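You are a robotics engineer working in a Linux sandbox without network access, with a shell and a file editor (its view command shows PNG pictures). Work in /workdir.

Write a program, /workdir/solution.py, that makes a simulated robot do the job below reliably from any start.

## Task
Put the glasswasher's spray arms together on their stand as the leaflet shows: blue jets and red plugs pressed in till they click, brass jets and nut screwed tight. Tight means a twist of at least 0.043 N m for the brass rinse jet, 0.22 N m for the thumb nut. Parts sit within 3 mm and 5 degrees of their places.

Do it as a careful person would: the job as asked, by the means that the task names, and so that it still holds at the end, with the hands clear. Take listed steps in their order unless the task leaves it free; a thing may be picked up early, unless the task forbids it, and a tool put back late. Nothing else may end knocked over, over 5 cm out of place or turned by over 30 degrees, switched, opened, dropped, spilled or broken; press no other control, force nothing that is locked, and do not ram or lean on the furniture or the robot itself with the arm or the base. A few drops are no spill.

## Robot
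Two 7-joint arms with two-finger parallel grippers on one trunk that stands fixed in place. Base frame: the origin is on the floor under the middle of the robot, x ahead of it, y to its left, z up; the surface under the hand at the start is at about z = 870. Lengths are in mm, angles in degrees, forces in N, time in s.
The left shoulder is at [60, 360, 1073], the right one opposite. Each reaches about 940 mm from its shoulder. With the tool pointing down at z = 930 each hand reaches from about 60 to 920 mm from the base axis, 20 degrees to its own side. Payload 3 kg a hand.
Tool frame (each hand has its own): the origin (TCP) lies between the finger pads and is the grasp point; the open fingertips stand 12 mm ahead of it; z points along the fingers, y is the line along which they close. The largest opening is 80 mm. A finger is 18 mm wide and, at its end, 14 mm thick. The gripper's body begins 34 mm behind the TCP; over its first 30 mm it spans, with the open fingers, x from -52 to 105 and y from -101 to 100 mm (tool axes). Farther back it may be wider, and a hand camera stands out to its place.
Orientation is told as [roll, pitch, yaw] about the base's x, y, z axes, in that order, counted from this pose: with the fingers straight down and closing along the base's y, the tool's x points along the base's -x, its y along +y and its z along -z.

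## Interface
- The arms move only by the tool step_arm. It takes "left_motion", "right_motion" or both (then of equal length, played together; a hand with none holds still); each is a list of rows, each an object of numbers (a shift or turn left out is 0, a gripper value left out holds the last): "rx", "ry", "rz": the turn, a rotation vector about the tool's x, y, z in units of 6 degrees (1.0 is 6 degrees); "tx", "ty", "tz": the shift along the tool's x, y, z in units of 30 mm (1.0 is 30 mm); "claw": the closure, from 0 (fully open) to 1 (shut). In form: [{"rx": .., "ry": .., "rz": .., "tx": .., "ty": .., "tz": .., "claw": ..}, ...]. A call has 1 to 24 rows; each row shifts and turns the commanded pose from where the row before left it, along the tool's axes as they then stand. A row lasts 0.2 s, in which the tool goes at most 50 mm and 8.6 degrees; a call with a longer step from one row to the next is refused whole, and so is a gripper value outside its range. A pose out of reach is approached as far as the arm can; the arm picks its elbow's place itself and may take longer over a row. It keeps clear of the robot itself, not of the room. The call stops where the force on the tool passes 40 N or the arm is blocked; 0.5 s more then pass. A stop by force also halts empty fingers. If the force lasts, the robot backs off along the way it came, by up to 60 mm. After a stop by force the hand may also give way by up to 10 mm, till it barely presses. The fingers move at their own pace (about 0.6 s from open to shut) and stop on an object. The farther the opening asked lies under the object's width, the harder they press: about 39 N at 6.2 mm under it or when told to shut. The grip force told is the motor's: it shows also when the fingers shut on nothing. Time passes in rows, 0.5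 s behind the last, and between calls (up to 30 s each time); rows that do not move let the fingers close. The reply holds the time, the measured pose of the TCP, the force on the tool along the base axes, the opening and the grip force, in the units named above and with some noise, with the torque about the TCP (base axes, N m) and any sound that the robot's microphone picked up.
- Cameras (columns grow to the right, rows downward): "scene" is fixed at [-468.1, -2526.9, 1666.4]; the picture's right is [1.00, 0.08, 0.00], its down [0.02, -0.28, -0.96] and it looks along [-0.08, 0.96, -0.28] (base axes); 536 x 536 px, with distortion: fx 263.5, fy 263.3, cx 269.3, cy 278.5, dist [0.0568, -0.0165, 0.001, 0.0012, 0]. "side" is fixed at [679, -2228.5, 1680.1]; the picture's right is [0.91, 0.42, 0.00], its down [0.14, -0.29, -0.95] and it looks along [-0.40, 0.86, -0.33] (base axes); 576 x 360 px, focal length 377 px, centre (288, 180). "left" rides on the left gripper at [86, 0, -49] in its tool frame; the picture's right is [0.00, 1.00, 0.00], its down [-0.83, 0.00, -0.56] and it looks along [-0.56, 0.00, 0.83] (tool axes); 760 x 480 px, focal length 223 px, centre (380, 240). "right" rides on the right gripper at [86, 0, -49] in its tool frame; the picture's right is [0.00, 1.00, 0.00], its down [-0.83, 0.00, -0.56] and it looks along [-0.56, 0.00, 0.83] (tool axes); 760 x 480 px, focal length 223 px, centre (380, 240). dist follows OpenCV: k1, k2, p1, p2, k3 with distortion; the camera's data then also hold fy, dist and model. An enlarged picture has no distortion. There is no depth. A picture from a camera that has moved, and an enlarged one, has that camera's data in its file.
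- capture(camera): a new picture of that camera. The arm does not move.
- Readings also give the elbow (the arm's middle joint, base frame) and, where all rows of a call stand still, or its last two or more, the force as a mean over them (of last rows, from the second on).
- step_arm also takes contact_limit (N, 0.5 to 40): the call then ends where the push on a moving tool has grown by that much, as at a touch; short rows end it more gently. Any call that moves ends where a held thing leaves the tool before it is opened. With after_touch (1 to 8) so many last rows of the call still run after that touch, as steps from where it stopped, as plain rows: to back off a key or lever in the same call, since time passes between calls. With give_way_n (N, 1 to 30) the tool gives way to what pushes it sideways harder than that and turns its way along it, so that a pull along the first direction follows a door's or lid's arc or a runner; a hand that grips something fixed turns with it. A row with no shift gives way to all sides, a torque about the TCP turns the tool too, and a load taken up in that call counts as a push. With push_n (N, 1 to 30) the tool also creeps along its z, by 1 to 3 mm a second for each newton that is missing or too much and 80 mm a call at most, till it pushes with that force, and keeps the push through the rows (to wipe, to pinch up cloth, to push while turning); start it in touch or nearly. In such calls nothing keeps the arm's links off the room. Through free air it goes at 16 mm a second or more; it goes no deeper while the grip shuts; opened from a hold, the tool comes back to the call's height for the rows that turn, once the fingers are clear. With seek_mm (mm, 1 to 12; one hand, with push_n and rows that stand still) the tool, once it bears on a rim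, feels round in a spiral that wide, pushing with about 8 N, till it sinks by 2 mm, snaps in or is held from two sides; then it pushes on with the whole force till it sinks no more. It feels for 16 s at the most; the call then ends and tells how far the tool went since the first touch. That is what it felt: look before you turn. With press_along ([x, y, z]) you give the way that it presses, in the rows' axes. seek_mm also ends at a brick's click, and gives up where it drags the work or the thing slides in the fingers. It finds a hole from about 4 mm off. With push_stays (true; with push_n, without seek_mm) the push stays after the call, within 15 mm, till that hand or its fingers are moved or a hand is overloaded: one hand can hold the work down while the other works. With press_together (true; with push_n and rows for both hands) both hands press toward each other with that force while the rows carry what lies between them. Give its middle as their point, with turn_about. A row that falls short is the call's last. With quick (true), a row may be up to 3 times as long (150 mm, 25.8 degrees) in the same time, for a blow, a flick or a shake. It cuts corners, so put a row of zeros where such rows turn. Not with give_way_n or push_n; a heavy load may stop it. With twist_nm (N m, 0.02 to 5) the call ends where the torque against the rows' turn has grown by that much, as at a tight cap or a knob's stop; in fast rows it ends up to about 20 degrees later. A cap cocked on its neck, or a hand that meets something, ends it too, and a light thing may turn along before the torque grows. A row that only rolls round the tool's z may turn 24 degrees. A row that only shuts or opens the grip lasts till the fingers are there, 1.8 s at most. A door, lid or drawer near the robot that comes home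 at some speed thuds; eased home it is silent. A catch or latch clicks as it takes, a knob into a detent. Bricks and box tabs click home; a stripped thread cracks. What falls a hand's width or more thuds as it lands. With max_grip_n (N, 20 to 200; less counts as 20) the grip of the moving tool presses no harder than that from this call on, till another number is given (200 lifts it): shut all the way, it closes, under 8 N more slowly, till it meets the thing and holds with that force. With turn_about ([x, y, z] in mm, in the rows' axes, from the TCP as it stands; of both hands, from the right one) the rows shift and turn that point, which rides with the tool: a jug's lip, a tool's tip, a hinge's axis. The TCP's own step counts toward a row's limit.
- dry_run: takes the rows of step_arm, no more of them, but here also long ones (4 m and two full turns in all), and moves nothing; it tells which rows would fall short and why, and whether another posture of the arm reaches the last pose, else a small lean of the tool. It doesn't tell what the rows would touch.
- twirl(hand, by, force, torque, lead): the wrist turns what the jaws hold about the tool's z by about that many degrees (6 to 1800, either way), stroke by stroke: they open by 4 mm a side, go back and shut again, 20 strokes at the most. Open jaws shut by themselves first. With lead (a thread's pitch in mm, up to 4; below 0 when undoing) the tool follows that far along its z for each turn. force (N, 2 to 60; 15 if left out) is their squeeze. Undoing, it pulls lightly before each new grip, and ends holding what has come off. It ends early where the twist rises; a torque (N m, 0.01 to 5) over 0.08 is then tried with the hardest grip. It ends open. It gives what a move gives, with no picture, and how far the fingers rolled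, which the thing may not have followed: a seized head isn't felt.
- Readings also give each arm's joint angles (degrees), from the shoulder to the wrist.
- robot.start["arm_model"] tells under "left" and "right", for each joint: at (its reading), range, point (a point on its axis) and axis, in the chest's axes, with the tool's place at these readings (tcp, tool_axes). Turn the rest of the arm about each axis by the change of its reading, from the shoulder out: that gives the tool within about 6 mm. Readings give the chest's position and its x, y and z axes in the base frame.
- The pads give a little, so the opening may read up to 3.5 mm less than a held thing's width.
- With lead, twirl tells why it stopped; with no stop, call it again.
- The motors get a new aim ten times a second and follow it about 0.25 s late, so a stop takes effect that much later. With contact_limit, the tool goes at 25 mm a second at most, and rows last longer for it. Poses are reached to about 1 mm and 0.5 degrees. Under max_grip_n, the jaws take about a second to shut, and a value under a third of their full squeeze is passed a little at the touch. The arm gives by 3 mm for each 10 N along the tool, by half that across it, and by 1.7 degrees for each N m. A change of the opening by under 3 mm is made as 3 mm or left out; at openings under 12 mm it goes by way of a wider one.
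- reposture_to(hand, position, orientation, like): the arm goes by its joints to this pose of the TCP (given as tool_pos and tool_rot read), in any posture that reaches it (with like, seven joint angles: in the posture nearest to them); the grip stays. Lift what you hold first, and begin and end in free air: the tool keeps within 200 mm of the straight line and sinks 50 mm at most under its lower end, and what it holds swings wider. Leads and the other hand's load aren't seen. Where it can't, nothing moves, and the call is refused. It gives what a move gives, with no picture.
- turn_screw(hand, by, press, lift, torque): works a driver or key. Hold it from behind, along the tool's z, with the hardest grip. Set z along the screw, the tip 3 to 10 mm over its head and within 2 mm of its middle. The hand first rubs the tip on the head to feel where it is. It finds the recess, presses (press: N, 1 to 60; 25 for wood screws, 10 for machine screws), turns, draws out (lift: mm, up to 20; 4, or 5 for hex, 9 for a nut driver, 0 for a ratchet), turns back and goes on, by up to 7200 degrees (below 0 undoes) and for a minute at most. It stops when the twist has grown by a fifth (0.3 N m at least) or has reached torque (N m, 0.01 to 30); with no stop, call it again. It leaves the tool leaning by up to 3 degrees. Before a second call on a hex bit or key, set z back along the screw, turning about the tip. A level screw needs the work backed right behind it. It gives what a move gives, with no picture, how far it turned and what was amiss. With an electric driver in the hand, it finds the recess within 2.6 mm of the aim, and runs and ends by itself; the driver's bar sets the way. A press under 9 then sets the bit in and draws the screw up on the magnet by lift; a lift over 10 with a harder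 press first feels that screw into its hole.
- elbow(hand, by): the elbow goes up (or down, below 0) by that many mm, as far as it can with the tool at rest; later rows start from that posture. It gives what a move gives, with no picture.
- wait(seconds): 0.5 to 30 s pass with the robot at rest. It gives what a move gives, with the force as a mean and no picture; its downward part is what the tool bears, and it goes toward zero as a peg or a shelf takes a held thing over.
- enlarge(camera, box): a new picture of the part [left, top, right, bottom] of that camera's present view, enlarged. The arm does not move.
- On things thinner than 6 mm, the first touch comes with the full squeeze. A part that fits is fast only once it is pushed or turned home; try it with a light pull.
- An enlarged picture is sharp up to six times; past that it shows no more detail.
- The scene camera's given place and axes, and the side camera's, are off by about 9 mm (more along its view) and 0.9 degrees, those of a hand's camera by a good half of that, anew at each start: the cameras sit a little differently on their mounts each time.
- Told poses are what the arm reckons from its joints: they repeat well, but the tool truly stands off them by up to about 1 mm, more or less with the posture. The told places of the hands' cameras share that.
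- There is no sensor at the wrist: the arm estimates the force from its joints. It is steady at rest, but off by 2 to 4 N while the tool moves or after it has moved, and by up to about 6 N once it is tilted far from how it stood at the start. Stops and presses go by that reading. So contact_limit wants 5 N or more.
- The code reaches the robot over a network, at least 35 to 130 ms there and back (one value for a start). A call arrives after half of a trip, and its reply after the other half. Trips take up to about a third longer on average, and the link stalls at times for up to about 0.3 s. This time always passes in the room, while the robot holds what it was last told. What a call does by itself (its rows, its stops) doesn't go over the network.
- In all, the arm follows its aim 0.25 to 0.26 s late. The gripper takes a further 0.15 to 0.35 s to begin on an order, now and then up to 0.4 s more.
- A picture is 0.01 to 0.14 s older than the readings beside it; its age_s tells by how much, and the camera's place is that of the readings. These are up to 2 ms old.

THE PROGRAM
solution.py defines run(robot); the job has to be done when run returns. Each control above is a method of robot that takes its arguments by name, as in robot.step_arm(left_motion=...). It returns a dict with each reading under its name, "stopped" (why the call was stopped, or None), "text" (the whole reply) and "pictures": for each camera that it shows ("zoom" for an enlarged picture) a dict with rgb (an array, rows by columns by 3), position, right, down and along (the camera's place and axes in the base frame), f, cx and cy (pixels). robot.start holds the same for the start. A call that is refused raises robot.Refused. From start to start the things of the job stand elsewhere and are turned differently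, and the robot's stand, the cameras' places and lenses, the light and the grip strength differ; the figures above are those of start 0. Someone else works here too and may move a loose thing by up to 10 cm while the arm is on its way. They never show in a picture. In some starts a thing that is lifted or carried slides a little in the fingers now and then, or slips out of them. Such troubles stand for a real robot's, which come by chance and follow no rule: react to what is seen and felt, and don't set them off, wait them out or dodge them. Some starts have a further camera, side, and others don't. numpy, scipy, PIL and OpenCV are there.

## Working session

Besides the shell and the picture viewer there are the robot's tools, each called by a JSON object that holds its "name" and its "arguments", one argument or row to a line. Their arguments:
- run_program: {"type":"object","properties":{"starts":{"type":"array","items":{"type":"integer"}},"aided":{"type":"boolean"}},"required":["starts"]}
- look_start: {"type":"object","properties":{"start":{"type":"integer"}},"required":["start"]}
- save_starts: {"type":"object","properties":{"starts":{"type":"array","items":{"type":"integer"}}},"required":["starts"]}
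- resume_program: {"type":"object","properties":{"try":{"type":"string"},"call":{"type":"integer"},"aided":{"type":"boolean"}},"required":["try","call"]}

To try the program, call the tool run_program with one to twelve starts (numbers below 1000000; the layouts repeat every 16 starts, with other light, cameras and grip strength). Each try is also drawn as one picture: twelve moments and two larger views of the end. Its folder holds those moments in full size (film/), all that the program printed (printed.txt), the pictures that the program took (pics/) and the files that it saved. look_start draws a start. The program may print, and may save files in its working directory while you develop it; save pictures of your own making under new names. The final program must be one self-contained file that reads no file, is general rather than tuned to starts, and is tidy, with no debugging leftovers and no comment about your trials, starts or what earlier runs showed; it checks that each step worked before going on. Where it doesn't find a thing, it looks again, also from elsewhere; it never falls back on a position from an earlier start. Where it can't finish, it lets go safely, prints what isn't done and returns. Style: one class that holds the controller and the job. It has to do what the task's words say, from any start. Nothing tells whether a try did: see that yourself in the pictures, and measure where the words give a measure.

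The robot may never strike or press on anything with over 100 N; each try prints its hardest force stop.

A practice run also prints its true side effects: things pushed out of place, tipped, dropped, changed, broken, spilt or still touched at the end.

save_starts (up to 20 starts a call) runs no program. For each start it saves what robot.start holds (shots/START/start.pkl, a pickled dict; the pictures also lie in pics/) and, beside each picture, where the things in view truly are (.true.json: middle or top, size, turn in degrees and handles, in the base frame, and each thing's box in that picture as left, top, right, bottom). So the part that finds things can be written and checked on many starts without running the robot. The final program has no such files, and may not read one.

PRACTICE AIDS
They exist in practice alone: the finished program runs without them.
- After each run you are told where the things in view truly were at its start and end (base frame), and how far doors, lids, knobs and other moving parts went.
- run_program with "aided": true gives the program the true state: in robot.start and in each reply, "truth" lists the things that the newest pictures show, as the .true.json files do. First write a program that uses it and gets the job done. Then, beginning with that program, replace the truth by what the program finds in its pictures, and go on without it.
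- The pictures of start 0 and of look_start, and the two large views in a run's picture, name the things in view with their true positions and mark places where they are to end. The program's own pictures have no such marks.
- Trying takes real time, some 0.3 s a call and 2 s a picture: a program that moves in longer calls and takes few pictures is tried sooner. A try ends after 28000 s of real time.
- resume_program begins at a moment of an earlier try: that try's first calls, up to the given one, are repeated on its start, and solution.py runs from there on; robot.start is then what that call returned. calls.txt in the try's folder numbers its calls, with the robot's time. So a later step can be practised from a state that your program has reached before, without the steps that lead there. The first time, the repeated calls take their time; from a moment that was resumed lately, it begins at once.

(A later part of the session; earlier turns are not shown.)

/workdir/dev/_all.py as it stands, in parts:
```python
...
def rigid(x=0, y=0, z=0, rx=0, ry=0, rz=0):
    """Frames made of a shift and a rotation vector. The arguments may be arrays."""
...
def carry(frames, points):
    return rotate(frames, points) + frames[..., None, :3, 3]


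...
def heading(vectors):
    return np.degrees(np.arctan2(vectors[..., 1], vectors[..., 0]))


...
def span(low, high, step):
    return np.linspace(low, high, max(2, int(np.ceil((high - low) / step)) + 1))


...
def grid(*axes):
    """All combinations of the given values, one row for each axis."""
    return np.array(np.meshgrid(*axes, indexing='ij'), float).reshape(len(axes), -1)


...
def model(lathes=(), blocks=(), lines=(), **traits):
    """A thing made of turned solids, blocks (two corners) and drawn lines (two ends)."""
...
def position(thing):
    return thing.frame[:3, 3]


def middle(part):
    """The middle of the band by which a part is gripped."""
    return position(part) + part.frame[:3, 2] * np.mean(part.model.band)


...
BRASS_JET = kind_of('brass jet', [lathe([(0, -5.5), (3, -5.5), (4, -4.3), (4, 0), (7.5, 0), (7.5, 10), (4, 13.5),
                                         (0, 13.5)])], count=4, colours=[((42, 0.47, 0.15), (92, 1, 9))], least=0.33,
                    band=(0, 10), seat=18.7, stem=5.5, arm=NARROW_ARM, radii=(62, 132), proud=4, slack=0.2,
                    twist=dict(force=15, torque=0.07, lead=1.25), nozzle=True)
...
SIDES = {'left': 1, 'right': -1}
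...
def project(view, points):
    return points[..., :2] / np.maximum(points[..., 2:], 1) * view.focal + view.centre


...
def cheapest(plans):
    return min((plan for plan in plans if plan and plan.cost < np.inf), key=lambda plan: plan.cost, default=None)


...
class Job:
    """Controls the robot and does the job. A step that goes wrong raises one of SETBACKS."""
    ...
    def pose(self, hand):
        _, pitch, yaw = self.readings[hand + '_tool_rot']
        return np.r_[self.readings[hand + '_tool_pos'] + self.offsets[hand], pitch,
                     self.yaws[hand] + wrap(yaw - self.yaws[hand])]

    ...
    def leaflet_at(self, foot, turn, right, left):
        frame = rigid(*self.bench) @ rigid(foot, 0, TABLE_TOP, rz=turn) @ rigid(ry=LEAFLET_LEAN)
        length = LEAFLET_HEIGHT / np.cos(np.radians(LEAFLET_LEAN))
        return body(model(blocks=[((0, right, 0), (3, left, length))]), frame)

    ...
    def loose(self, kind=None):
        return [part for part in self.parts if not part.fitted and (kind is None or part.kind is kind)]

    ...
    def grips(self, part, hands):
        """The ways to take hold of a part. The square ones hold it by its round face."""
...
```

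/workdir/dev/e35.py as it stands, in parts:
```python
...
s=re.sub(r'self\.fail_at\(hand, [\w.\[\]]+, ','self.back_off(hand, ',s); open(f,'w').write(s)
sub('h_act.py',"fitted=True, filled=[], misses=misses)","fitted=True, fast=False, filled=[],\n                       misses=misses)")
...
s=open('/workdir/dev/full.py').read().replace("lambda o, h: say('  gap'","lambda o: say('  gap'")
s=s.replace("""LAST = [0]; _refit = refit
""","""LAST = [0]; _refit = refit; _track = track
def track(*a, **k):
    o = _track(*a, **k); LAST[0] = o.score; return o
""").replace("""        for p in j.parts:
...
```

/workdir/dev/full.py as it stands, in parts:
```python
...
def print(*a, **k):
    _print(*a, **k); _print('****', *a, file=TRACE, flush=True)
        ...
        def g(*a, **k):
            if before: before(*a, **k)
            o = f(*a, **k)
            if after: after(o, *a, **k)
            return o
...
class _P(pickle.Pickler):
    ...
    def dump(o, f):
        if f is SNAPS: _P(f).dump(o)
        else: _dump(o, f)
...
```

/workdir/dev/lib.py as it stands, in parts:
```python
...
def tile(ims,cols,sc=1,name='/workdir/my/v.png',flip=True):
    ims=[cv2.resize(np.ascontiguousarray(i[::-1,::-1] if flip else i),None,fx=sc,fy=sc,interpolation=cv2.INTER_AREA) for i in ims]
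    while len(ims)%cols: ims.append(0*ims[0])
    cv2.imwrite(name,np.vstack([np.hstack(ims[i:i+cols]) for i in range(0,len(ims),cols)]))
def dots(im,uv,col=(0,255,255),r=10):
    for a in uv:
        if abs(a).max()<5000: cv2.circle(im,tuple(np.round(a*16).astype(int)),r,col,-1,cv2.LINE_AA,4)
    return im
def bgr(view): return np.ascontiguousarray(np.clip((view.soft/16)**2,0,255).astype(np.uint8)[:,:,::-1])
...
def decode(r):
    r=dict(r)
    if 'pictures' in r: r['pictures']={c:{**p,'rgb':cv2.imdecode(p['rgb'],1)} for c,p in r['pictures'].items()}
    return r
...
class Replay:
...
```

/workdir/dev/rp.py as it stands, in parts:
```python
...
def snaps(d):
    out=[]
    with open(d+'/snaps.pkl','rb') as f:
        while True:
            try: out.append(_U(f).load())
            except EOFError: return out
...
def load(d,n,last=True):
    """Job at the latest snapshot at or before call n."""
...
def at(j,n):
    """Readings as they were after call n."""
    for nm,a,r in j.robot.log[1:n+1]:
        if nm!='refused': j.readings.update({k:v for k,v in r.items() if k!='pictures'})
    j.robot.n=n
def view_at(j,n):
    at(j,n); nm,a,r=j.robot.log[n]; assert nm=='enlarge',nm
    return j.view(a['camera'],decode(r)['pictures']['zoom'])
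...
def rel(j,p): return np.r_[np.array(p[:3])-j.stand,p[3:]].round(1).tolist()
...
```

{"name": "run_program", "arguments": {
  "starts": [60,61,62,63,64,65,66,67,68,73]
}}

```text
start 60: the program ran to its end; ended at 1802 s after 761 calls; force stops 0; side effects: none; picture: runs/035_start60/film.png
truly, at the start (base frame, mm): thrust ring middle [610.0, -100.0, 891.0], turned -90.0 degrees; wide wash arm middle [756.0, 184.0, 889.0], turned -93.0 degrees; spacer sleeve middle [800.0, -174.0, 881.0], turned 28.0 degrees; narrow rinse arm middle [740.0, -155.0, 887.0], turned -90.0 degrees; spindle washer middle [610.0, -225.0, 888.0], turned -90.0 degrees; push-in jet middle [558.0, 267.0, 886.0], turned 97.0 degrees; push-in jet middle [541.0, 317.0, 885.0], turned -124.0 degrees; push-in jet middle [640.0, 153.0, 885.0], turned 115.0 degrees; push-in jet middle [576.0, 193.0, 885.0], turned 101.0 degrees; push-in jet middle [582.0, 161.0, 885.0], turned 115.0 degrees; push-in jet middle [679.0, 163.0, 886.0], turned 125.0 degrees; flush plug middle [615.0, 325.0, 889.0], turned -90.0 degrees; flush plug middle [670.0, 325.0, 889.0], turned -90.0 degrees; brass rinse jet middle [781.0, -10.0, 885.0], turned -95.0 degrees; brass rinse jet middle [685.0, -93.0, 885.0], turned 159.0 degrees; brass rinse jet middle [519.0, -249.0, 886.0], turned -173.0 degrees
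truly, at the end (base frame, mm): thrust ring middle [605.0, 25.0, 922.0], turned -78.0 degrees; wide wash arm middle [605.0, 25.0, 937.0], turned -90.0 degrees; spacer sleeve middle [605.0, 25.0, 959.0], turned 90.0 degrees; narrow rinse arm middle [605.0, 24.0, 979.0], turned 0.0 degrees; spindle washer middle [605.0, 25.0, 989.0], turned -58.0 degrees; push-in jet middle [605.0, 131.0, 953.0], turned 77.0 degrees; push-in jet middle [605.0, 101.0, 953.0], turned 123.0 degrees; push-in jet middle [605.0, -21.0, 953.0], turned -4.0 degrees; push-in jet middle [606.0, -51.0, 953.0], turned 33.0 degrees; push-in jet middle [605.0, 71.0, 953.0], turned 31.0 degrees; push-in jet middle [606.0, -81.0, 953.0], turned 156.0 degrees; flush plug middle [605.0, 162.0, 951.0], turned -109.0 degrees; flush plug middle [606.0, -112.0, 951.0], turned -136.0 degrees; brass rinse jet middle [473.0, 24.0, 993.0], turned -134.0 degrees; brass rinse jet middle [543.0, 24.0, 993.0], turned -171.0 degrees; brass rinse jet middle [667.0, 24.0, 993.0], turned -73.0 degrees
Setback: the blue jet is not where it was.
The spray arms are assembled.
time 1802.1 real 2684 calls 761

start 61: the program ran to its end; ended at 1858 s after 768 calls; force stops 0; side effects: none; picture: runs/035_start61/film.png
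truly, at the start (base frame, mm): thrust ring middle [610.0, -100.0, 891.0], turned -90.0 degrees; wide wash arm middle [740.0, 205.0, 889.0], turned -90.0 degrees; spacer sleeve middle [610.0, -165.0, 889.0], turned -90.0 degrees; narrow rinse arm middle [740.0, -155.0, 887.0], turned -90.0 degrees; spindle washer middle [610.0, -225.0, 888.0], turned -90.0 degrees; push-in jet middle [553.0, 289.0, 885.0], turned 146.0 degrees; push-in jet middle [632.0, 397.0, 877.0], turned 125.0 degrees; push-in jet middle [644.0, 175.0, 885.0], turned 24.0 degrees; push-in jet middle [545.0, 188.0, 885.0], turned 174.0 degrees; push-in jet middle [571.0, 227.0, 885.0], turned -165.0 degrees; push-in jet middle [684.0, 147.0, 885.0], turned -179.0 degrees; flush plug middle [615.0, 325.0, 889.0], turned -90.0 degrees; flush plug middle [670.0, 325.0, 889.0], turned -90.0 degrees; brass rinse jet middle [828.0, -170.0, 877.0], turned -55.0 degrees; brass rinse jet middle [683.0, -97.0, 885.0], turned -120.0 degrees; brass rinse jet middle [670.0, -220.0, 891.0], turned -90.0 degrees
truly, at the end (base frame, mm): thrust ring middle [605.0, 25.0, 922.0], turned -73.0 degrees; wide wash arm middle [605.0, 25.0, 937.0], turned -90.0 degrees; spacer sleeve middle [605.0, 24.0, 959.0], turned -75.0 degrees; narrow rinse arm middle [605.0, 24.0, 979.0], turned 0.0 degrees; spindle washer middle [606.0, 24.0, 989.0], turned -60.0 degrees; push-in jet middle [605.0, 71.0, 953.0], turned 96.0 degrees; push-in jet middle [605.0, 131.0, 953.0], turned 67.0 degrees; push-in jet middle [606.0, -81.0, 953.0], turned -77.0 degrees; push-in jet middle [605.0, -21.0, 953.0], turned 5.0 degrees; push-in jet middle [606.0, -51.0, 953.0], turned -54.0 degrees; push-in jet middle [605.0, 101.0,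 953.0], turned 91.0 degrees; flush plug middle [605.0, 162.0, 951.0], turned -109.0 degrees; flush plug middle [606.0, -112.0, 951.0], turned -134.0 degrees; brass rinse jet middle [737.0, 24.0, 993.0], turned 10.0 degrees; brass rinse jet middle [543.0, 24.0, 993.0], turned -85.0 degrees; brass rinse jet middle [667.0, 24.0, 993.0], turned 17.0 degrees
Setback: the wide arm is not where it was.
Setback: the left hand was stopped: stopped in row 3 (left hand): the held thing left the tool; the commanded pose is now the measured one.
Setback: the blue jet is not where it was.
The spray arms are assembled.
time 1858.4 real 2911 calls 768

start 62: the program ran to its end; ended at 1819 s after 763 calls; force stops 0; side effects: none; picture: runs/035_start62/film.png
truly, at the start (base frame, mm): thrust ring middle [610.0, -250.0, 891.0], turned -90.0 degrees; wide wash arm middle [740.0, 55.0, 889.0], turned -90.0 degrees; spacer sleeve middle [698.0, -330.0, 889.0], turned 174.0 degrees; narrow rinse arm middle [740.0, -305.0, 887.0], turned -90.0 degrees; spindle washer middle [610.0, -375.0, 888.0], turned -90.0 degrees; push-in jet middle [590.0, -16.0, 885.0], turned -88.0 degrees; push-in jet middle [519.0, 81.0, 885.0], turned -148.0 degrees; push-in jet middle [672.0, -1.0, 885.0], turned -111.0 degrees; push-in jet middle [670.0, 120.0, 891.0], turned -90.0 degrees; push-in jet middle [499.0, 131.0, 877.0], turned 163.0 degrees; push-in jet middle [670.0, 40.0, 891.0], turned -90.0 degrees; flush plug middle [615.0, 175.0, 889.0], turned -90.0 degrees; flush plug middle [670.0, 175.0, 889.0], turned -90.0 degrees; brass rinse jet middle [646.0, -272.0, 885.0], turned -114.0 degrees; brass rinse jet middle [796.0, -345.0, 877.0], turned 72.0 degrees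; brass rinse jet middle [697.0, -393.0, 885.0], turned -130.0 degrees
truly, at the end (base frame, mm): thrust ring middle [605.0, -125.0, 922.0], turned -66.0 degrees; wide wash arm middle [605.0, -125.0, 937.0], turned -91.0 degrees; spacer sleeve middle [605.0, -125.0, 959.0], turned -161.0 degrees; narrow rinse arm middle [605.0, -126.0, 979.0], turned -180.0 degrees; spindle washer middle [605.0, -125.0, 989.0], turned -80.0 degrees; push-in jet middle [605.0, -171.0, 953.0], turned 177.0 degrees; push-in jet middle [606.0, -49.0, 953.0], turned 67.0 degrees; push-in jet middle [604.0, -201.0, 953.0], turned -176.0 degrees; push-in jet middle [606.0, -79.0, 953.0], turned -101.0 degrees; push-in jet middle [604.0, -231.0, 953.0], turned 115.0 degrees; push-in jet middle [607.0, -19.0, 953.0], turned 138.0 degrees; flush plug middle [603.0, -262.0, 951.0], turned -110.0 degrees; flush plug middle [607.0, 12.0, 951.0], turned -108.0 degrees; brass rinse jet middle [473.0, -126.0, 993.0], turned 154.0 degrees; brass rinse jet middle [737.0, -126.0, 993.0], turned 59.0 degrees; brass rinse jet middle [543.0, -126.0, 993.0], turned -174.0 degrees
Setback: the wide arm is not where it was.
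Setback: the left hand did not get through: stopped in row 6 (left hand): the held thing left the tool; the commanded pose is now the measured one.
Setback: the blue jet is not where it was.
Setback: the brass jet does not show in its place.
The spray arms are assembled.
time 1818.8 real 2841 calls 763

start 63: the program ran to its end; ended at 1884 s after 755 calls; force stops 0; side effects: none; picture: runs/035_start63/film.png
truly, at the start (base frame, mm): thrust ring middle [710.0, -250.0, 891.0], turned -90.0 degrees; wide wash arm middle [840.0, 55.0, 889.0], turned -90.0 degrees; spacer sleeve middle [744.0, -332.0, 889.0], turned -172.0 degrees; narrow rinse arm middle [840.0, -305.0, 887.0], turned -90.0 degrees; spindle washer middle [710.0, -375.0, 888.0], turned -90.0 degrees; push-in jet middle [677.0, -24.0, 885.0], turned -77.0 degrees; push-in jet middle [722.0, 250.0, 877.0], turned -82.0 degrees; push-in jet middle [687.0, 49.0, 885.0], turned 129.0 degrees; push-in jet middle [794.0, 58.0, 885.0], turned -119.0 degrees; push-in jet middle [642.0, 38.0, 885.0], turned 125.0 degrees; push-in jet middle [766.0, -29.0, 885.0], turned 171.0 degrees; flush plug middle [715.0, 175.0, 889.0], turned -90.0 degrees; flush plug middle [770.0, 175.0, 889.0], turned -90.0 degrees; brass rinse jet middle [846.0, -124.0, 885.0], turned 6.0 degrees; brass rinse jet middle [907.0, -354.0, 877.0], turned -133.0 degrees; brass rinse jet middle [636.0, -266.0, 885.0], turned -143.0 degrees
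truly, at the end (base frame, mm): thrust ring middle [705.0, -125.0, 922.0], turned -76.0 degrees; wide wash arm middle [705.0, -125.0, 937.0], turned -90.0 degrees; spacer sleeve middle [705.0, -125.0, 959.0], turned -141.0 degrees; narrow rinse arm middle [705.0, -124.0, 979.0], turned -180.0 degrees; spindle washer middle [706.0, -125.0, 989.0], turned -90.0 degrees; push-in jet middle [705.0, -201.0, 953.0], turned -144.0 degrees; push-in jet middle [705.0, -79.0, 953.0], turned 54.0 degrees; push-in jet middle [705.0, -49.0, 953.0], turned -149.0 degrees; push-in jet middle [705.0, -19.0, 953.0], turned 37.0 degrees; push-in jet middle [705.0, -231.0, 953.0], turned 2.0 degrees; push-in jet middle [705.0, -171.0, 953.0], turned -90.0 degrees; flush plug middle [705.0, 12.0, 951.0], turned -97.0 degrees; flush plug middle [705.0, -262.0, 951.0], turned 8.0 degrees; brass rinse jet middle [643.0, -125.0, 993.0], turned 108.0 degrees; brass rinse jet middle [767.0, -124.0, 993.0], turned 160.0 degrees; brass rinse jet middle [837.0, -124.0, 993.0], turned 110.0 degrees
Setback: the right hand was stopped: stopped in row 3 (right hand): the held thing left the tool; the commanded pose is now the measured one.
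Setback: the left hand did not get through: stopped in row 9 (left hand): the held thing left the tool; the commanded pose is now the measured one.
The spray arms are assembled.
time 1884.3 real 2818 calls 755

start 64: the program ran to its end; ended at 1832 s after 797 calls; force stops 0; side effects: none; picture: runs/035_start64/film.png
truly, at the start (base frame, mm): thrust ring middle [710.0, -100.0, 891.0], turned -90.0 degrees; wide wash arm middle [846.0, 256.0, 889.0], turned -82.0 degrees; spacer sleeve middle [710.0, -165.0, 889.0], turned -90.0 degrees; narrow rinse arm middle [840.0, -155.0, 887.0], turned -90.0 degrees; spindle washer middle [710.0, -225.0, 888.0], turned -90.0 degrees; push-in jet middle [643.0, 241.0, 885.0], turned 26.0 degrees; push-in jet middle [633.0, 287.0, 885.0], turned 180.0 degrees; push-in jet middle [758.0, 161.0, 885.0], turned -103.0 degrees; push-in jet middle [640.0, 184.0, 885.0], turned 179.0 degrees; push-in jet middle [608.0, 220.0, 879.0], turned -159.0 degrees; push-in jet middle [794.0, 54.0, 885.0], turned 173.0 degrees; flush plug middle [715.0, 325.0, 889.0], turned -90.0 degrees; flush plug middle [770.0, 325.0, 889.0], turned -90.0 degrees; brass rinse jet middle [863.0, 14.0, 885.0], turned -146.0 degrees; brass rinse jet middle [929.0, -193.0, 877.0], turned -35.0 degrees; brass rinse jet middle [622.0, -242.0, 885.0], turned -81.0 degrees
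truly, at the end (base frame, mm): thrust ring middle [705.0, 25.0, 922.0], turned -90.0 degrees; wide wash arm middle [705.0, 25.0, 937.0], turned -90.0 degrees; spacer sleeve middle [705.0, 24.0, 959.0], turned -98.0 degrees; narrow rinse arm middle [705.0, 25.0, 979.0], turned -180.0 degrees; spindle washer middle [705.0, 24.0, 989.0], turned -50.0 degrees; push-in jet middle [705.0, -21.0, 953.0], turned -75.0 degrees; push-in jet middle [705.0, 71.0, 953.0], turned 132.0 degrees; push-in jet middle [705.0, 131.0, 953.0], turned 49.0 degrees; push-in jet middle [705.0, -81.0, 953.0], turned -158.0 degrees; push-in jet middle [705.0, 101.0, 953.0], turned 107.0 degrees; push-in jet middle [705.0, -51.0, 953.0], turned 170.0 degrees; flush plug middle [705.0, 162.0, 951.0], turned -122.0 degrees; flush plug middle [705.0, -112.0, 951.0], turned -121.0 degrees; brass rinse jet middle [573.0, 24.0, 993.0], turned -129.0 degrees; brass rinse jet middle [767.0, 25.0, 993.0], turned 59.0 degrees; brass rinse jet middle [643.0, 24.0, 993.0], turned -101.0 degrees
Setback: the brass jet is not where it was.
Setback: the brass jet lies otherwise than it seemed.
The spray arms are assembled.
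time 1831.6 real 2771 calls 797

start 65: the program ran to its end; ended at 1998 s after 821 calls; force stops 0; side effects: none; picture: runs/035_start65/film.png
truly, at the start (base frame, mm): thrust ring middle [660.0, -200.0, 891.0], turned -90.0 degrees; wide wash arm middle [790.0, 105.0, 889.0], turned -90.0 degrees; spacer sleeve middle [660.0, -265.0, 889.0], turned -90.0 degrees; narrow rinse arm middle [790.0, -255.0, 887.0], turned -90.0 degrees; spindle washer middle [660.0, -325.0, 888.0], turned -90.0 degrees; push-in jet middle [597.0, 82.0, 886.0], turned -64.0 degrees; push-in jet middle [687.0, 166.0, 885.0], turned 169.0 degrees; push-in jet middle [667.0, 24.0, 885.0], turned -166.0 degrees; push-in jet middle [603.0, 141.0, 885.0], turned -179.0 degrees; push-in jet middle [582.0, 217.0, 885.0], turned -173.0 degrees; push-in jet middle [716.0, 28.0, 885.0], turned -122.0 degrees; flush plug middle [665.0, 225.0, 889.0], turned -90.0 degrees; flush plug middle [720.0, 225.0, 889.0], turned -90.0 degrees; brass rinse jet middle [848.0, -272.0, 877.0], turned 104.0 degrees; brass rinse jet middle [739.0, -215.0, 885.0], turned 99.0 degrees; brass rinse jet middle [543.0, -222.0, 878.0], turned -175.0 degrees
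truly, at the end (base frame, mm): thrust ring middle [655.0, -75.0, 922.0], turned -81.0 degrees; wide wash arm middle [655.0, -75.0, 937.0], turned -91.0 degrees; spacer sleeve middle [655.0, -76.0, 959.0], turned -94.0 degrees; narrow rinse arm middle [655.0, -74.0, 979.0], turned -180.0 degrees; spindle washer middle [655.0, -75.0, 989.0], turned -80.0 degrees; push-in jet middle [656.0, 1.0, 953.0], turned 90.0 degrees; push-in jet middle [654.0, -181.0, 953.0], turned -112.0 degrees; push-in jet middle [655.0, -121.0, 953.0], turned 112.0 degrees; push-in jet middle [656.0, 31.0, 953.0], turned 121.0 degrees; push-in jet middle [656.0, -29.0, 953.0], turned 51.0 degrees; push-in jet middle [654.0, -151.0, 953.0], turned -167.0 degrees; flush plug middle [657.0, 62.0, 951.0], turned -99.0 degrees; flush plug middle [654.0, -212.0, 951.0], turned -99.0 degrees; brass rinse jet middle [523.0, -75.0, 993.0], turned 118.0 degrees; brass rinse jet middle [717.0, -74.0, 993.0], turned 55.0 degrees; brass rinse jet middle [787.0, -74.0, 993.0], turned 177.0 degrees
Setback: the right hand did not get through: out of reach.
Setback: the left hand did not get through: stopped in row 17 (left hand): the held thing left the tool; the commanded pose is now the measured one.
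Setback: the blue jet is not where it was.
Setback: the green sleeve is not where it was.
The spray arms are assembled.
time 1998.3 real 3012 calls 821

start 66: the program ran to its end; ended at 1768 s after 753 calls; force stops 0; side effects: none; picture: runs/035_start66/film.png
truly, at the start (base frame, mm): thrust ring middle [660.0, -150.0, 891.0], turned -90.0 degrees; wide wash arm middle [790.0, 155.0, 889.0], turned -90.0 degrees; spacer sleeve middle [644.0, -207.0, 889.0], turned -23.0 degrees; narrow rinse arm middle [790.0, -205.0, 887.0], turned -90.0 degrees; spindle washer middle [660.0, -275.0, 888.0], turned -90.0 degrees; push-in jet middle [627.0, 264.0, 885.0], turned 174.0 degrees; push-in jet middle [695.0, 200.0, 885.0], turned -161.0 degrees; push-in jet middle [697.0, 100.0, 885.0], turned 56.0 degrees; push-in jet middle [619.0, 133.0, 885.0], turned 111.0 degrees; push-in jet middle [579.0, 160.0, 885.0], turned -76.0 degrees; push-in jet middle [744.0, -17.0, 885.0], turned -121.0 degrees; flush plug middle [665.0, 275.0, 889.0], turned -90.0 degrees; flush plug middle [720.0, 275.0, 889.0], turned -90.0 degrees; brass rinse jet middle [750.0, -258.0, 885.0], turned 162.0 degrees; brass rinse jet middle [738.0, -158.0, 885.0], turned 30.0 degrees; brass rinse jet middle [720.0, -270.0, 891.0], turned -90.0 degrees
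truly, at the end (base frame, mm): thrust ring middle [655.0, -25.0, 922.0], turned -64.0 degrees; wide wash arm middle [655.0, -25.0, 937.0], turned -90.0 degrees; spacer sleeve middle [655.0, -25.0, 959.0], turned -46.0 degrees; narrow rinse arm middle [655.0, -25.0, 979.0], turned 179.0 degrees; spindle washer middle [655.0, -25.0, 989.0], turned -80.0 degrees; push-in jet middle [656.0, 21.0, 953.0], turned 137.0 degrees; push-in jet middle [655.0, -131.0, 953.0], turned 35.0 degrees; push-in jet middle [655.0, -71.0, 953.0], turned -8.0 degrees; push-in jet middle [656.0, 81.0, 953.0], turned -37.0 degrees; push-in jet middle [655.0, -101.0, 953.0], turned -177.0 degrees; push-in jet middle [656.0, 51.0, 953.0], turned 76.0 degrees; flush plug middle [656.0, 112.0, 951.0], turned -116.0 degrees; flush plug middle [655.0, -162.0, 951.0], turned -126.0 degrees; brass rinse jet middle [523.0, -23.0, 993.0], turned -171.0 degrees; brass rinse jet middle [717.0, -25.0, 993.0], turned -29.0 degrees; brass rinse jet middle [593.0, -24.0, 993.0], turned -158.0 degrees
Setback: the right hand did not get through: stopped in row 10 (right hand): the held thing left the tool; the commanded pose is now the measured one.
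Setback: the blue jet is not where it was.
The spray arms are assembled.
time 1768.3 real 2710 calls 753

start 67: the program ran to its end; ended at 2141 s after 891 calls; force stops 0; side effects: none; picture: runs/035_start67/film.png
truly, at the start (base frame, mm): thrust ring middle [710.0, -200.0, 891.0], turned -90.0 degrees; wide wash arm middle [832.0, 61.0, 889.0], turned 90.0 degrees; spacer sleeve middle [727.0, -253.0, 889.0], turned 178.0 degrees; narrow rinse arm middle [840.0, -255.0, 887.0], turned -90.0 degrees; spindle washer middle [710.0, -325.0, 888.0], turned -90.0 degrees; push-in jet middle [657.0, 130.0, 885.0], turned -166.0 degrees; push-in jet middle [660.0, 60.0, 886.0], turned -101.0 degrees; push-in jet middle [715.0, 90.0, 891.0], turned -90.0 degrees; push-in jet middle [618.0, 61.0, 886.0], turned 142.0 degrees; push-in jet middle [623.0, 245.0, 885.0], turned 163.0 degrees; push-in jet middle [747.0, 16.0, 885.0], turned -128.0 degrees; flush plug middle [715.0, 225.0, 889.0], turned -90.0 degrees; flush plug middle [770.0, 225.0, 889.0], turned -90.0 degrees; brass rinse jet middle [770.0, -240.0, 891.0], turned -90.0 degrees; brass rinse jet middle [881.0, -274.0, 885.0], turned 96.0 degrees; brass rinse jet middle [882.0, -322.0, 885.0], turned 87.0 degrees
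truly, at the end (base frame, mm): thrust ring middle [705.0, -74.0, 922.0], turned -90.0 degrees; wide wash arm middle [705.0, -74.0, 937.0], turned 89.0 degrees; spacer sleeve middle [706.0, -75.0, 959.0], turned -124.0 degrees; narrow rinse arm middle [705.0, -74.0, 979.0], turned 180.0 degrees; spindle washer middle [706.0, -75.0, 989.0], turned -68.0 degrees; push-in jet middle [706.0, 2.0, 953.0], turned 120.0 degrees; push-in jet middle [704.0, -180.0, 953.0], turned -105.0 degrees; push-in jet middle [705.0, -120.0, 953.0], turned -87.0 degrees; push-in jet middle [706.0, 32.0, 953.0], turned 29.0 degrees; push-in jet middle [706.0, -28.0, 953.0], turned 131.0 degrees; push-in jet middle [705.0, -150.0, 953.0], turned -138.0 degrees; flush plug middle [707.0, 63.0, 951.0], turned -134.0 degrees; flush plug middle [704.0, -211.0, 951.0], turned -57.0 degrees; brass rinse jet middle [767.0, -75.0, 993.0], turned -147.0 degrees; brass rinse jet middle [837.0, -75.0, 993.0], turned 149.0 degrees; brass rinse jet middle [643.0, -74.0, 993.0], turned 170.0 degrees
Setback: the left hand did not get through: stopped in row 12 (left hand): the held thing left the tool; the commanded pose is now the measured one.
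Setback: the red plug has shifted between the fingers.
Setback: the red plug has shifted between the fingers.
Setback: the red plug does not sit well between the fingers.
Setback: the red plug does not show in its place.
Setback: the fingers met something beside the narrow arm.
The spray arms are assembled.
time 2141.0 real 3210 calls 891

start 68: the program ran to its end; ended at 1730 s after 722 calls; force stops 0; side effects: none; picture: runs/035_start68/film.png
truly, at the start (base frame, mm): thrust ring middle [710.0, -150.0, 891.0], turned -90.0 degrees; wide wash arm middle [840.0, 155.0, 889.0], turned -90.0 degrees; spacer sleeve middle [710.0, -215.0, 889.0], turned -90.0 degrees; narrow rinse arm middle [840.0, -205.0, 887.0], turned -90.0 degrees; spindle washer middle [710.0, -275.0, 888.0], turned -90.0 degrees; push-in jet middle [621.0, 165.0, 885.0], turned 105.0 degrees; push-in jet middle [650.0, 188.0, 886.0], turned 157.0 degrees; push-in jet middle [724.0, 68.0, 885.0], turned -111.0 degrees; push-in jet middle [685.0, 173.0, 885.0], turned 143.0 degrees; push-in jet middle [714.0, 332.0, 885.0], turned 137.0 degrees; push-in jet middle [791.0, 68.0, 885.0], turned 139.0 degrees; flush plug middle [715.0, 275.0, 889.0], turned -90.0 degrees; flush plug middle [770.0, 275.0, 889.0], turned -90.0 degrees; brass rinse jet middle [781.0, -161.0, 886.0], turned 24.0 degrees; brass rinse jet middle [908.0, -188.0, 877.0], turned -13.0 degrees; brass rinse jet middle [665.0, -254.0, 885.0], turned 0.0 degrees
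truly, at the end (base frame, mm): thrust ring middle [705.0, -25.0, 922.0], turned -87.0 degrees; wide wash arm middle [705.0, -25.0, 937.0], turned -90.0 degrees; spacer sleeve middle [705.0, -26.0, 959.0], turned -14.0 degrees; narrow rinse arm middle [705.0, -25.0, 979.0], turned 179.0 degrees; spindle washer middle [705.0, -25.0, 989.0], turned -80.0 degrees; push-in jet middle [705.0, -131.0, 953.0], turned -109.0 degrees; push-in jet middle [706.0, 81.0, 953.0], turned 155.0 degrees; push-in jet middle [705.0, -101.0, 953.0], turned -148.0 degrees; push-in jet middle [705.0, 21.0, 953.0], turned 42.0 degrees; push-in jet middle [706.0, 51.0, 953.0], turned 131.0 degrees; push-in jet middle [705.0, -71.0, 953.0], turned 159.0 degrees; flush plug middle [705.0, -162.0, 951.0], turned -79.0 degrees; flush plug middle [706.0, 112.0, 951.0], turned -105.0 degrees; brass rinse jet middle [767.0, -25.0, 993.0], turned 86.0 degrees; brass rinse jet middle [643.0, -24.0, 993.0], turned -59.0 degrees; brass rinse jet middle [837.0, -26.0, 993.0], turned 154.0 degrees
Setback: the blue jet is not where it was.
Setback: the narrow arm spun away under the brass jet.
The spray arms are assembled.
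time 1729.9 real 2652 calls 722

start 73: the program ran to its end; ended at 2950 s after 1528 calls; force stops 0; side effects: none; picture: runs/035_start73/film.png
truly, at the start (base frame, mm): thrust ring middle [610.0, -150.0, 891.0], turned -90.0 degrees; wide wash arm middle [740.0, 155.0, 889.0], turned -90.0 degrees; spacer sleeve middle [797.0, -265.0, 885.0], turned 157.0 degrees; narrow rinse arm middle [740.0, -205.0, 887.0], turned -90.0 degrees; spindle washer middle [610.0, -275.0, 888.0], turned -90.0 degrees; push-in jet middle [609.0, 322.0, 885.0], turned -144.0 degrees; push-in jet middle [626.0, 374.0, 877.0], turned 25.0 degrees; push-in jet middle [687.0, 91.0, 886.0], turned 116.0 degrees; push-in jet middle [579.0, 247.0, 885.0], turned 155.0 degrees; push-in jet middle [559.0, 81.0, 885.0], turned 166.0 degrees; push-in jet middle [636.0, 151.0, 885.0], turned 161.0 degrees; flush plug middle [615.0, 275.0, 889.0], turned -90.0 degrees; flush plug middle [670.0, 275.0, 889.0], turned -90.0 degrees; brass rinse jet middle [811.0, -28.0, 877.0], turned -66.0 degrees; brass rinse jet middle [626.0, -225.0, 885.0], turned 77.0 degrees; brass rinse jet middle [565.0, -244.0, 885.0], turned 116.0 degrees
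truly, at the end (base frame, mm): thrust ring middle [605.0, -25.0, 922.0], turned -64.0 degrees; wide wash arm middle [604.0, -26.0, 937.0], turned -45.0 degrees; spacer sleeve middle [605.0, -26.0, 959.0], turned -29.0 degrees; narrow rinse arm middle [605.0, -26.0, 979.0], turned -45.0 degrees; spindle washer middle [610.0, -275.0, 888.0], turned -90.0 degrees; push-in jet middle [572.0, 7.0, 953.0], turned 118.0 degrees; push-in jet middle [658.0, -79.0, 953.0], turned -35.0 degrees; push-in jet middle [551.0, 28.0, 953.0], turned 167.0 degrees; push-in jet middle [529.0, 49.0, 953.0], turned 87.0 degrees; push-in jet middle [679.0, -101.0, 953.0], turned -50.0 degrees; push-in jet middle [637.0, -58.0, 953.0], turned 179.0 degrees; flush plug middle [508.0, 71.0, 951.0], turned -64.0 degrees; flush plug middle [701.0, -123.0, 951.0], turned -74.0 degrees; brass rinse jet middle [811.0, -28.0, 877.0], turned -66.0 degrees; brass rinse jet middle [648.0, -70.0, 993.0], turned -76.0 degrees; brass rinse jet middle [511.0, 67.0, 993.0], turned 146.0 degrees
Setback: no brass jet was to be reached.
Setback: no brass jet was to be reached.
Setback: no brass jet was to be reached.
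Setback: no brass jet was to be reached.
Setback: no brass jet was to be reached.
Setback: no brass jet was to be reached.
Setback: no brass jet was to be reached.
Setback: no brass jet was to be reached.
Setback: no brass jet was to be reached.
Setback: no brass jet was to be reached.
Not done: 1 x brass jet, 1 x washer, 1 x thumb nut, setting the arms crosswise.
time 2949.5 real 3673 calls 1528
```

View /workdir/runs/035_start73/film.png

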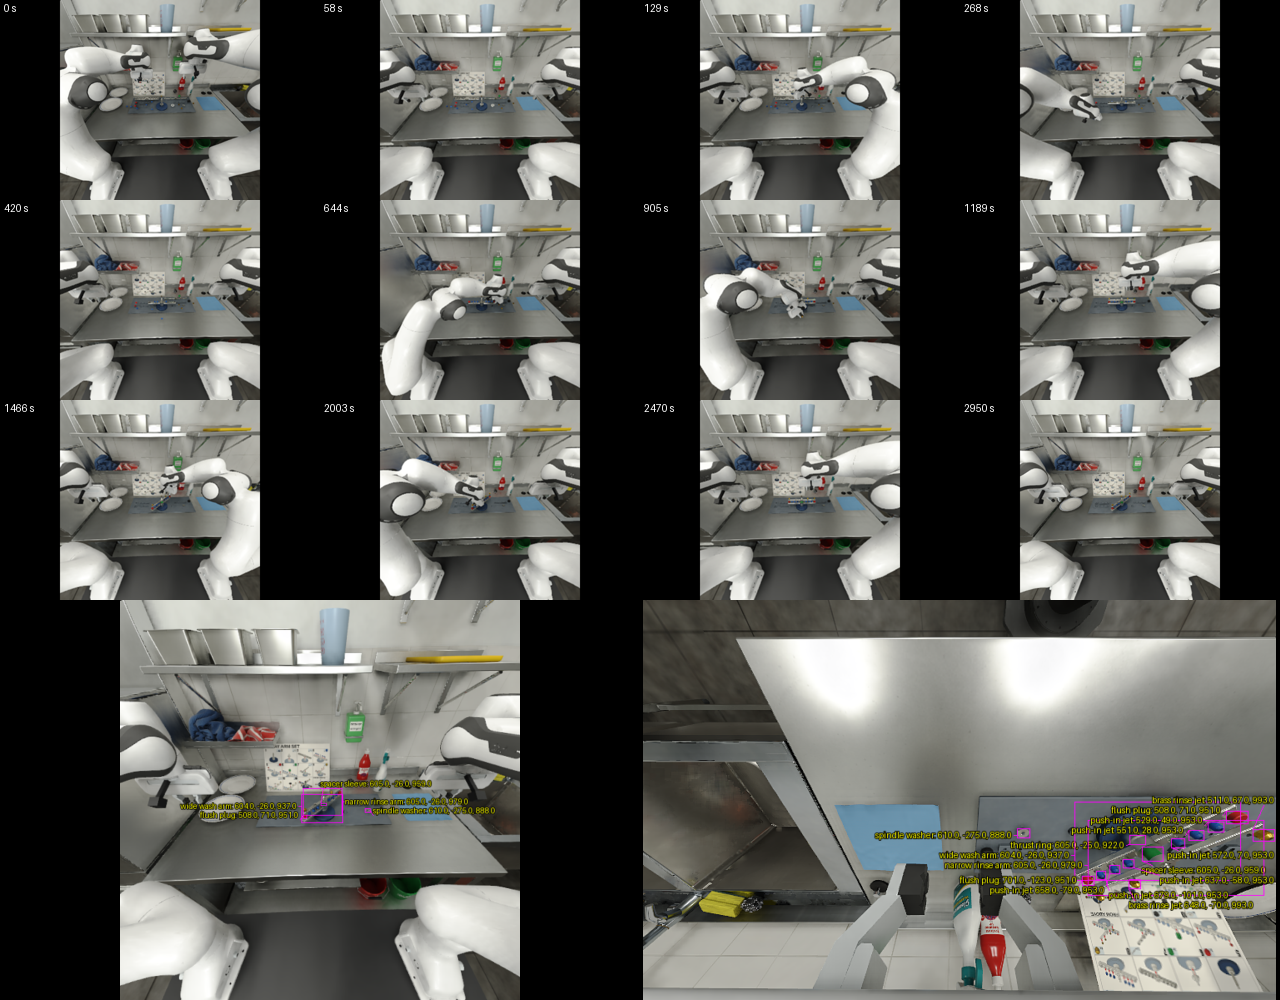

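```bash
cd /workdir; export OMP_NUM_THREADS=1; cat > dev/u53.py <<'EOF'
exec(open('/workdir/dev/rp.py').read())
for d in sorted(glob.glob('/workdir/runs/0[23][0-9]_start*'),key=lambda d:(int(d.split('start')[1])%16,d)):
    if int(d.split('/')[-1][:3])<29 or d.split('/')[-1][:3] in ('030','032','034'): continue
    S=snaps(d); st=[s[1] for s in S if s[1]['calibrated']][0]; L=st['leaflet']; s=st['stand']
    far=[(middle(p)-s).round().tolist() for p in st['parts'] if middle(p)[0]-s[0]>185]
    print(d.split('/')[-1], int(d.split('start')[1])%16, (position(L)-s).round()[0], round(float(heading(L.frame[:3,1])-90),1), L.model.blocks[0][0,1], far)
EOF
python dev/u53.py
```

```text
029_start32 0 196.0 -1.0 -158.5 [[225.0, -218.0, -0.0]]
033_start48 0 192.0 0.0 -157.5 [[224.0, -218.0, -0.0]]
035_start64 0 196.0 0.0 -158.0 [[225.0, -217.0, -0.0]]
029_start33 1 210.0 4.0 -117.5 [[193.0, -196.0, -0.0]]
033_start49 1 210.0 4.0 -117.5 [[194.0, -196.0, -0.0]]
035_start65 1 206.0 4.0 -117.0 [[194.0, -195.0, -0.0]]
029_start34 2 208.0 -3.0 -152.5 []
033_start50 2 208.0 -3.0 -152.5 []
035_start66 2 210.0 -3.0 -153.0 []
029_start35 3 206.0 1.0 -146.0 []
033_start51 3 208.0 2.0 -146.0 []
035_start67 3 214.0 2.0 -147.0 []
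029_start36 4 208.0 0.0 -115.5 [[203.0, -164.0, -0.0]]
033_start52 4 206.0 -1.0 -116.0 [[202.0, -164.0, -0.0]]
035_start68 4 208.0 0.0 -115.5 [[202.0, -164.0, -0.0]]
029_start37 5 214.0 1.0 -158.5 []
033_start53 5 218.0 0.0 -160.0 []
029_start38 6 194.0 1.0 -159.5 [[208.0, -196.0, -0.0]]
033_start54 6 196.0 1.0 -160.5 [[206.0, -196.0, -0.0]]
029_start39 7 216.0 2.0 -107.5 [[215.0, -178.0, -0.0]]
033_start55 7 222.0 2.0 -109.5 [[214.0, -178.0, -0.0]]
031_start40 8 202.0 0.0 -151.0 [[230.0, -187.0, -0.0], [196.0, -174.0, -0.0]]
033_start56 8 202.0 0.0 -150.0 [[229.0, -187.0, -0.0], [195.0, -175.0, -0.0]]
031_start41 9 216.0 -2.0 -134.5 [[204.0, -3.0, -0.0], [191.0, -239.0, 7.0]]
033_start57 9 216.0 -1.0 -47.5 [[205.0, -3.0, -0.0], [192.0, -239.0, 7.0]]
035_start73 9 210.0 -2.0 -47.5 [[205.0, -2.0, -0.0], [192.0, -239.0, 7.0]]
031_start42 10 198.0 -1.0 -80.5 []
033_start58 10 200.0 -1.0 -81.0 []
031_start43 11 218.0 -2.0 -124.5 []
033_start59 11 214.0 -2.0 -123.5 []
031_start44 12 202.0 -1.0 -99.0 [[195.0, -199.0, 3.0]]
035_start60 12 198.0 -1.0 -98.5 [[195.0, -199.0, 3.0]]
031_start45 13 196.0 1.0 -142.0 [[224.0, -194.0, -0.0]]
035_start61 13 194.0 1.0 -142.0 [[224.0, -195.0, -0.0]]
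031_start46 14 220.0 2.0 -147.0 [[191.0, -219.0, -0.0]]
035_start62 14 218.0 2.0 -146.5 [[191.0, -219.0, -0.0]]
031_start47 15 212.0 2.0 -168.5 [[202.0, -230.0, -0.0]]
035_start63 15 214.0 1.0 -168.5 [[201.0, -230.0, -0.0]]
```

```bash
cd /workdir; export OMP_NUM_THREADS=1; cat > dev/u54.py <<'EOF'
exec(open('/workdir/dev/rp.py').read())
for call in (55,554):
    j=load('035_start73',call); p=min(j.loose(BRASS_JET),key=lambda p:-middle(p)[0])
    for foot in (208,210,212,214,216,218,220):
        j.leaflet=j.leaflet_at(foot,-2,-135,420); G=j.grips(p,SIDES); g=cheapest(G)
        print(call,foot,len(G),g and (g.hand,rel(j,g.pose),round(g.cost,1),g.square))
j=load('035_start73',554); v=view_at(j,558); im=bgr(v)
for foot,col in ((210,(0,255,255)),(220,(255,0,255))):
    L=j.leaflet_at(foot,-2,-135,420); dots(im,project(v,carry(v.room@L.frame,grid([0],span(-60,60,2),[0]).T)),col,20)
ims=[im]
j=load('035_start73',55)
for k,(nm,a,r) in enumerate(j.robot.log[:30]):
    if nm=='enlarge' and a['box'][2]-a['box'][0]>300 and len(ims)<4:
        v=view_at(j,k); im=bgr(v); print(k,a)
        for foot,col in ((210,(0,255,255)),):
            L=j.leaflet_at(foot,-2,-135,420); dots(im,project(v,carry(v.room@L.frame,np.vstack([grid([0],span(-135,162,6),[0,125]).T,grid([0],[-135,-47],span(0,200,6)).T]))),col,12)
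        ims.append(im)
tile(ims,2)
EOF
python dev/u54.py
```

```text
55 208 0 None
55 210 0 None
55 212 8 ('right', [195.7, -4.6, 7.8, -15.0, 14.5], np.float64(11.4), np.True_)
55 214 31 ('right', [197.1, -4.2, 7.8, -15.0, 14.5], np.float64(9.9), np.True_)
55 216 59 ('right', [198.6, -3.8, 7.8, -15.0, 14.5], np.float64(7.4), np.True_)
55 218 85 ('right', [197.6, -5.7, 7.9, -20.0, 24.5], np.float64(5.3), np.True_)
55 220 113 ('right', [199.0, -5.1, 7.8, -15.0, 24.5], np.float64(3.8), np.True_)
554 208 0 None
554 210 0 None
554 212 4 ('right', [195.7, -4.6, 7.8, -15.0, 14.5], np.float64(11.4), np.True_)
554 214 25 ('right', [197.1, -4.2, 7.8, -15.0, 14.5], np.float64(9.9), np.True_)
554 216 47 ('right', [198.6, -3.8, 7.8, -15.0, 14.5], np.float64(7.4), np.True_)
554 218 73 ('right', [197.6, -5.7, 7.9, -20.0, 24.5], np.float64(5.3), np.True_)
554 220 101 ('right', [199.0, -5.1, 7.8, -15.0, 24.5], np.float64(3.8), np.True_)
6 {'camera': 'left', 'box': [149, 36, 533, 279]}
7 {'camera': 'left', 'box': [309, 103, 760, 388]}
11 {'camera': 'left', 'box': [170, 221, 571, 474]}
```

View /workdir/my/v.png

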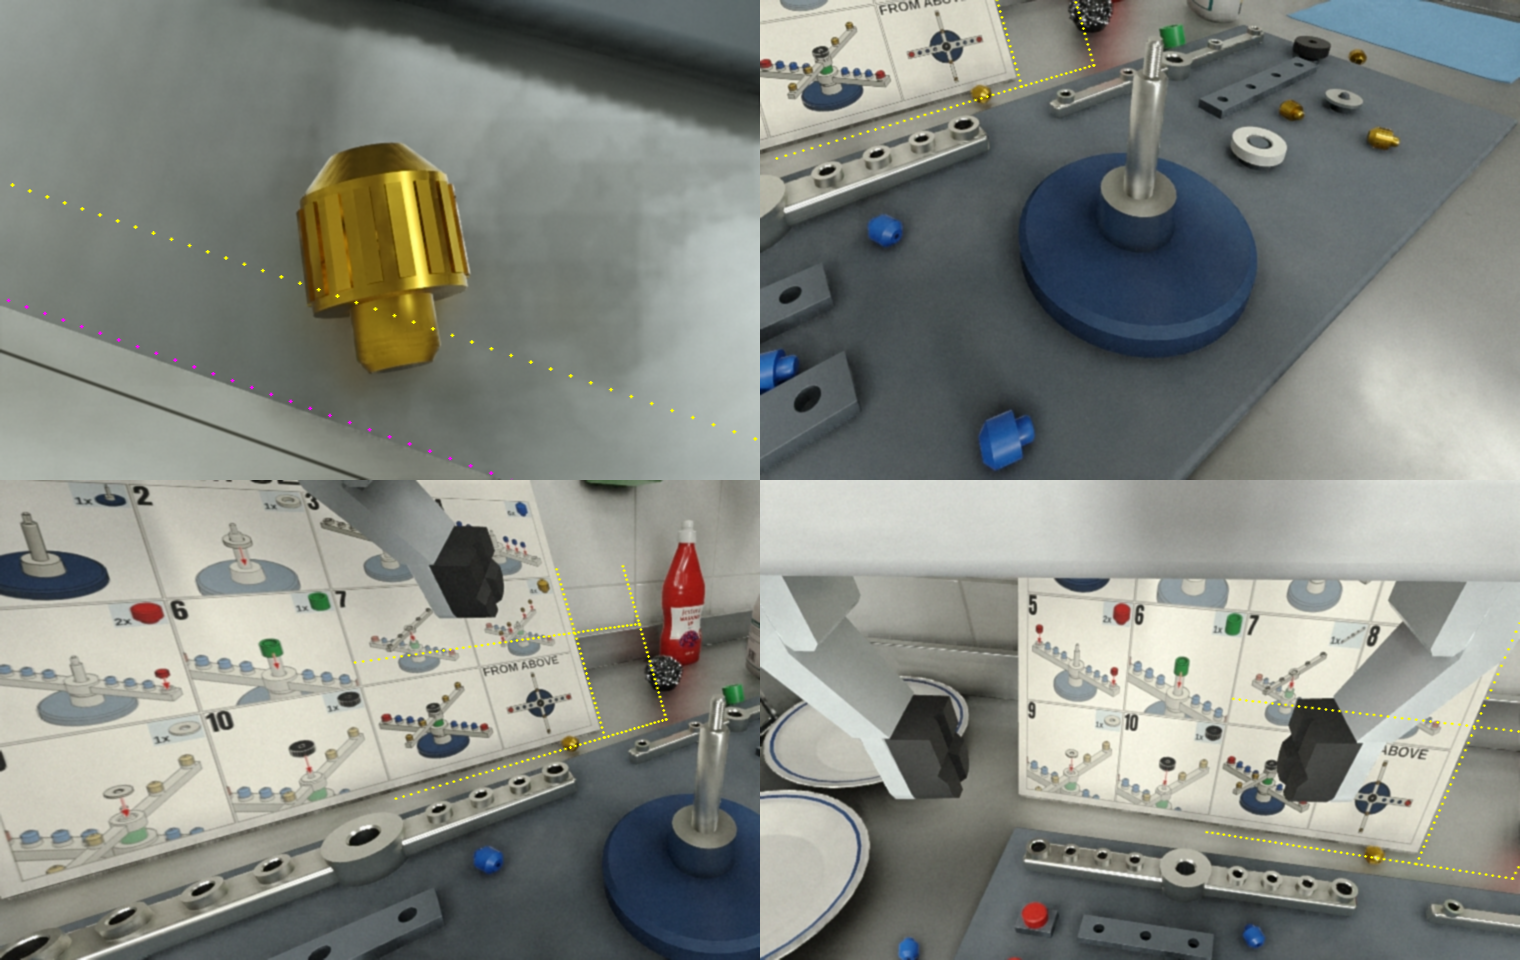

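```bash
cd /workdir; export OMP_NUM_THREADS=1; cat > dev/u55.py <<'EOF'
exec(open('/workdir/dev/rp.py').read())
# cache the two sheet views of each run
out={}
for d in sorted(glob.glob('/workdir/runs/0[23][0-9]_start*'),key=lambda d:(int(d.split('start')[1])%16,d)):
    if int(d.split('/')[-1][:3])<29 or d.split('/')[-1][:3] in ('030','032','034'): continue
    S=snaps(d); st=[s[1] for s in S if s[1]['calibrated']][0]
    rp=Replay.__new__(Replay); rp.log=[]
    with open(d+'/log.pkl','rb') as f:
        for i in range(45): rp.log.append(pickle.load(f))
    rp.start=decode(rp.log[0][2]); j=Job(rp); vars(j).update(st); j.parts=[]
    vs=[]
    for k in range(1,30):
        if rp.log[k][0]=='enlarge' and rp.log[k-1][0]=='enlarge':
            at(j,k)
            if j.pose(rp.log[k][1]['camera'])[3]<-20:
                v=view_at(j,k); vs.append(Record(room=v.room,focal=v.focal,centre=v.centre,soft=v.soft.mean(2,keepdims=True).astype(np.float32),hand=v.hand))
    out[d.split('/')[-1]]=(j.bench,st['leaflet'],vs)
pickle.dump(out,open('/workdir/my/sheets.pkl','wb')); print(len(out),[len(o[2]) for o in out.values()])
EOF
python dev/u55.py; cat > dev/u56.py <<'EOF'
exec(open('/workdir/dev/rp.py').read())
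O=pickle.load(open('/workdir/my/sheets.pkl','rb')); ims=[]
for name,(bench,L,vs) in O.items():
    right=L.model.blocks[0][0,1]; row=[]
    F=rigid(*position(L),rz=heading(L.frame[:3,1])-90)
    for v in vs:
        a,b=span(25,-15,0.4),span(right+380,right,2.2)
        P=carry(F,grid(a,b,[0]).T); uv=project(v,carry(v.room,P)).reshape(len(a),len(b),2).astype(np.float32)
        g=cv2.remap(v.soft[...,0],uv,None,cv2.INTER_LINEAR); g=np.clip((g/16)**2,0,255).astype(np.uint8); g=cv2.cvtColor(g,cv2.COLOR_GRAY2BGR)
        g[62,:12]=(0,0,255); row.append(g)
    im=np.hstack(row); cv2.putText(im,f'{name[9:]}/{int(name[9:])%16} {(position(L)-bench)[0]:.0f}',(20,95),0,0.5,(0,255,255),1); ims.append(np.pad(im,((2,2),(3,3),(0,0))))
tile(ims,4,flip=False)
EOF
python dev/u56.py
```

```text
38 [2, 2, 2, 2, 2, 2, 2, 2, 2, 2, 2, 2, 2, 2, 2, 2, 2, 2, 2, 2, 2, 2, 2, 2, 2, 2, 2, 2, 2, 2, 2, 2, 2, 2, 2, 2, 2, 2]Traceback (most recent call last):
  File "/workdir/dev/u56.py", line 10, in <module>
    g[62,:12]=(0,0,255); row.append(g)
    ~^^^^^^^^
IndexError: index 62 is out of bounds for axis 0 with size 2
```

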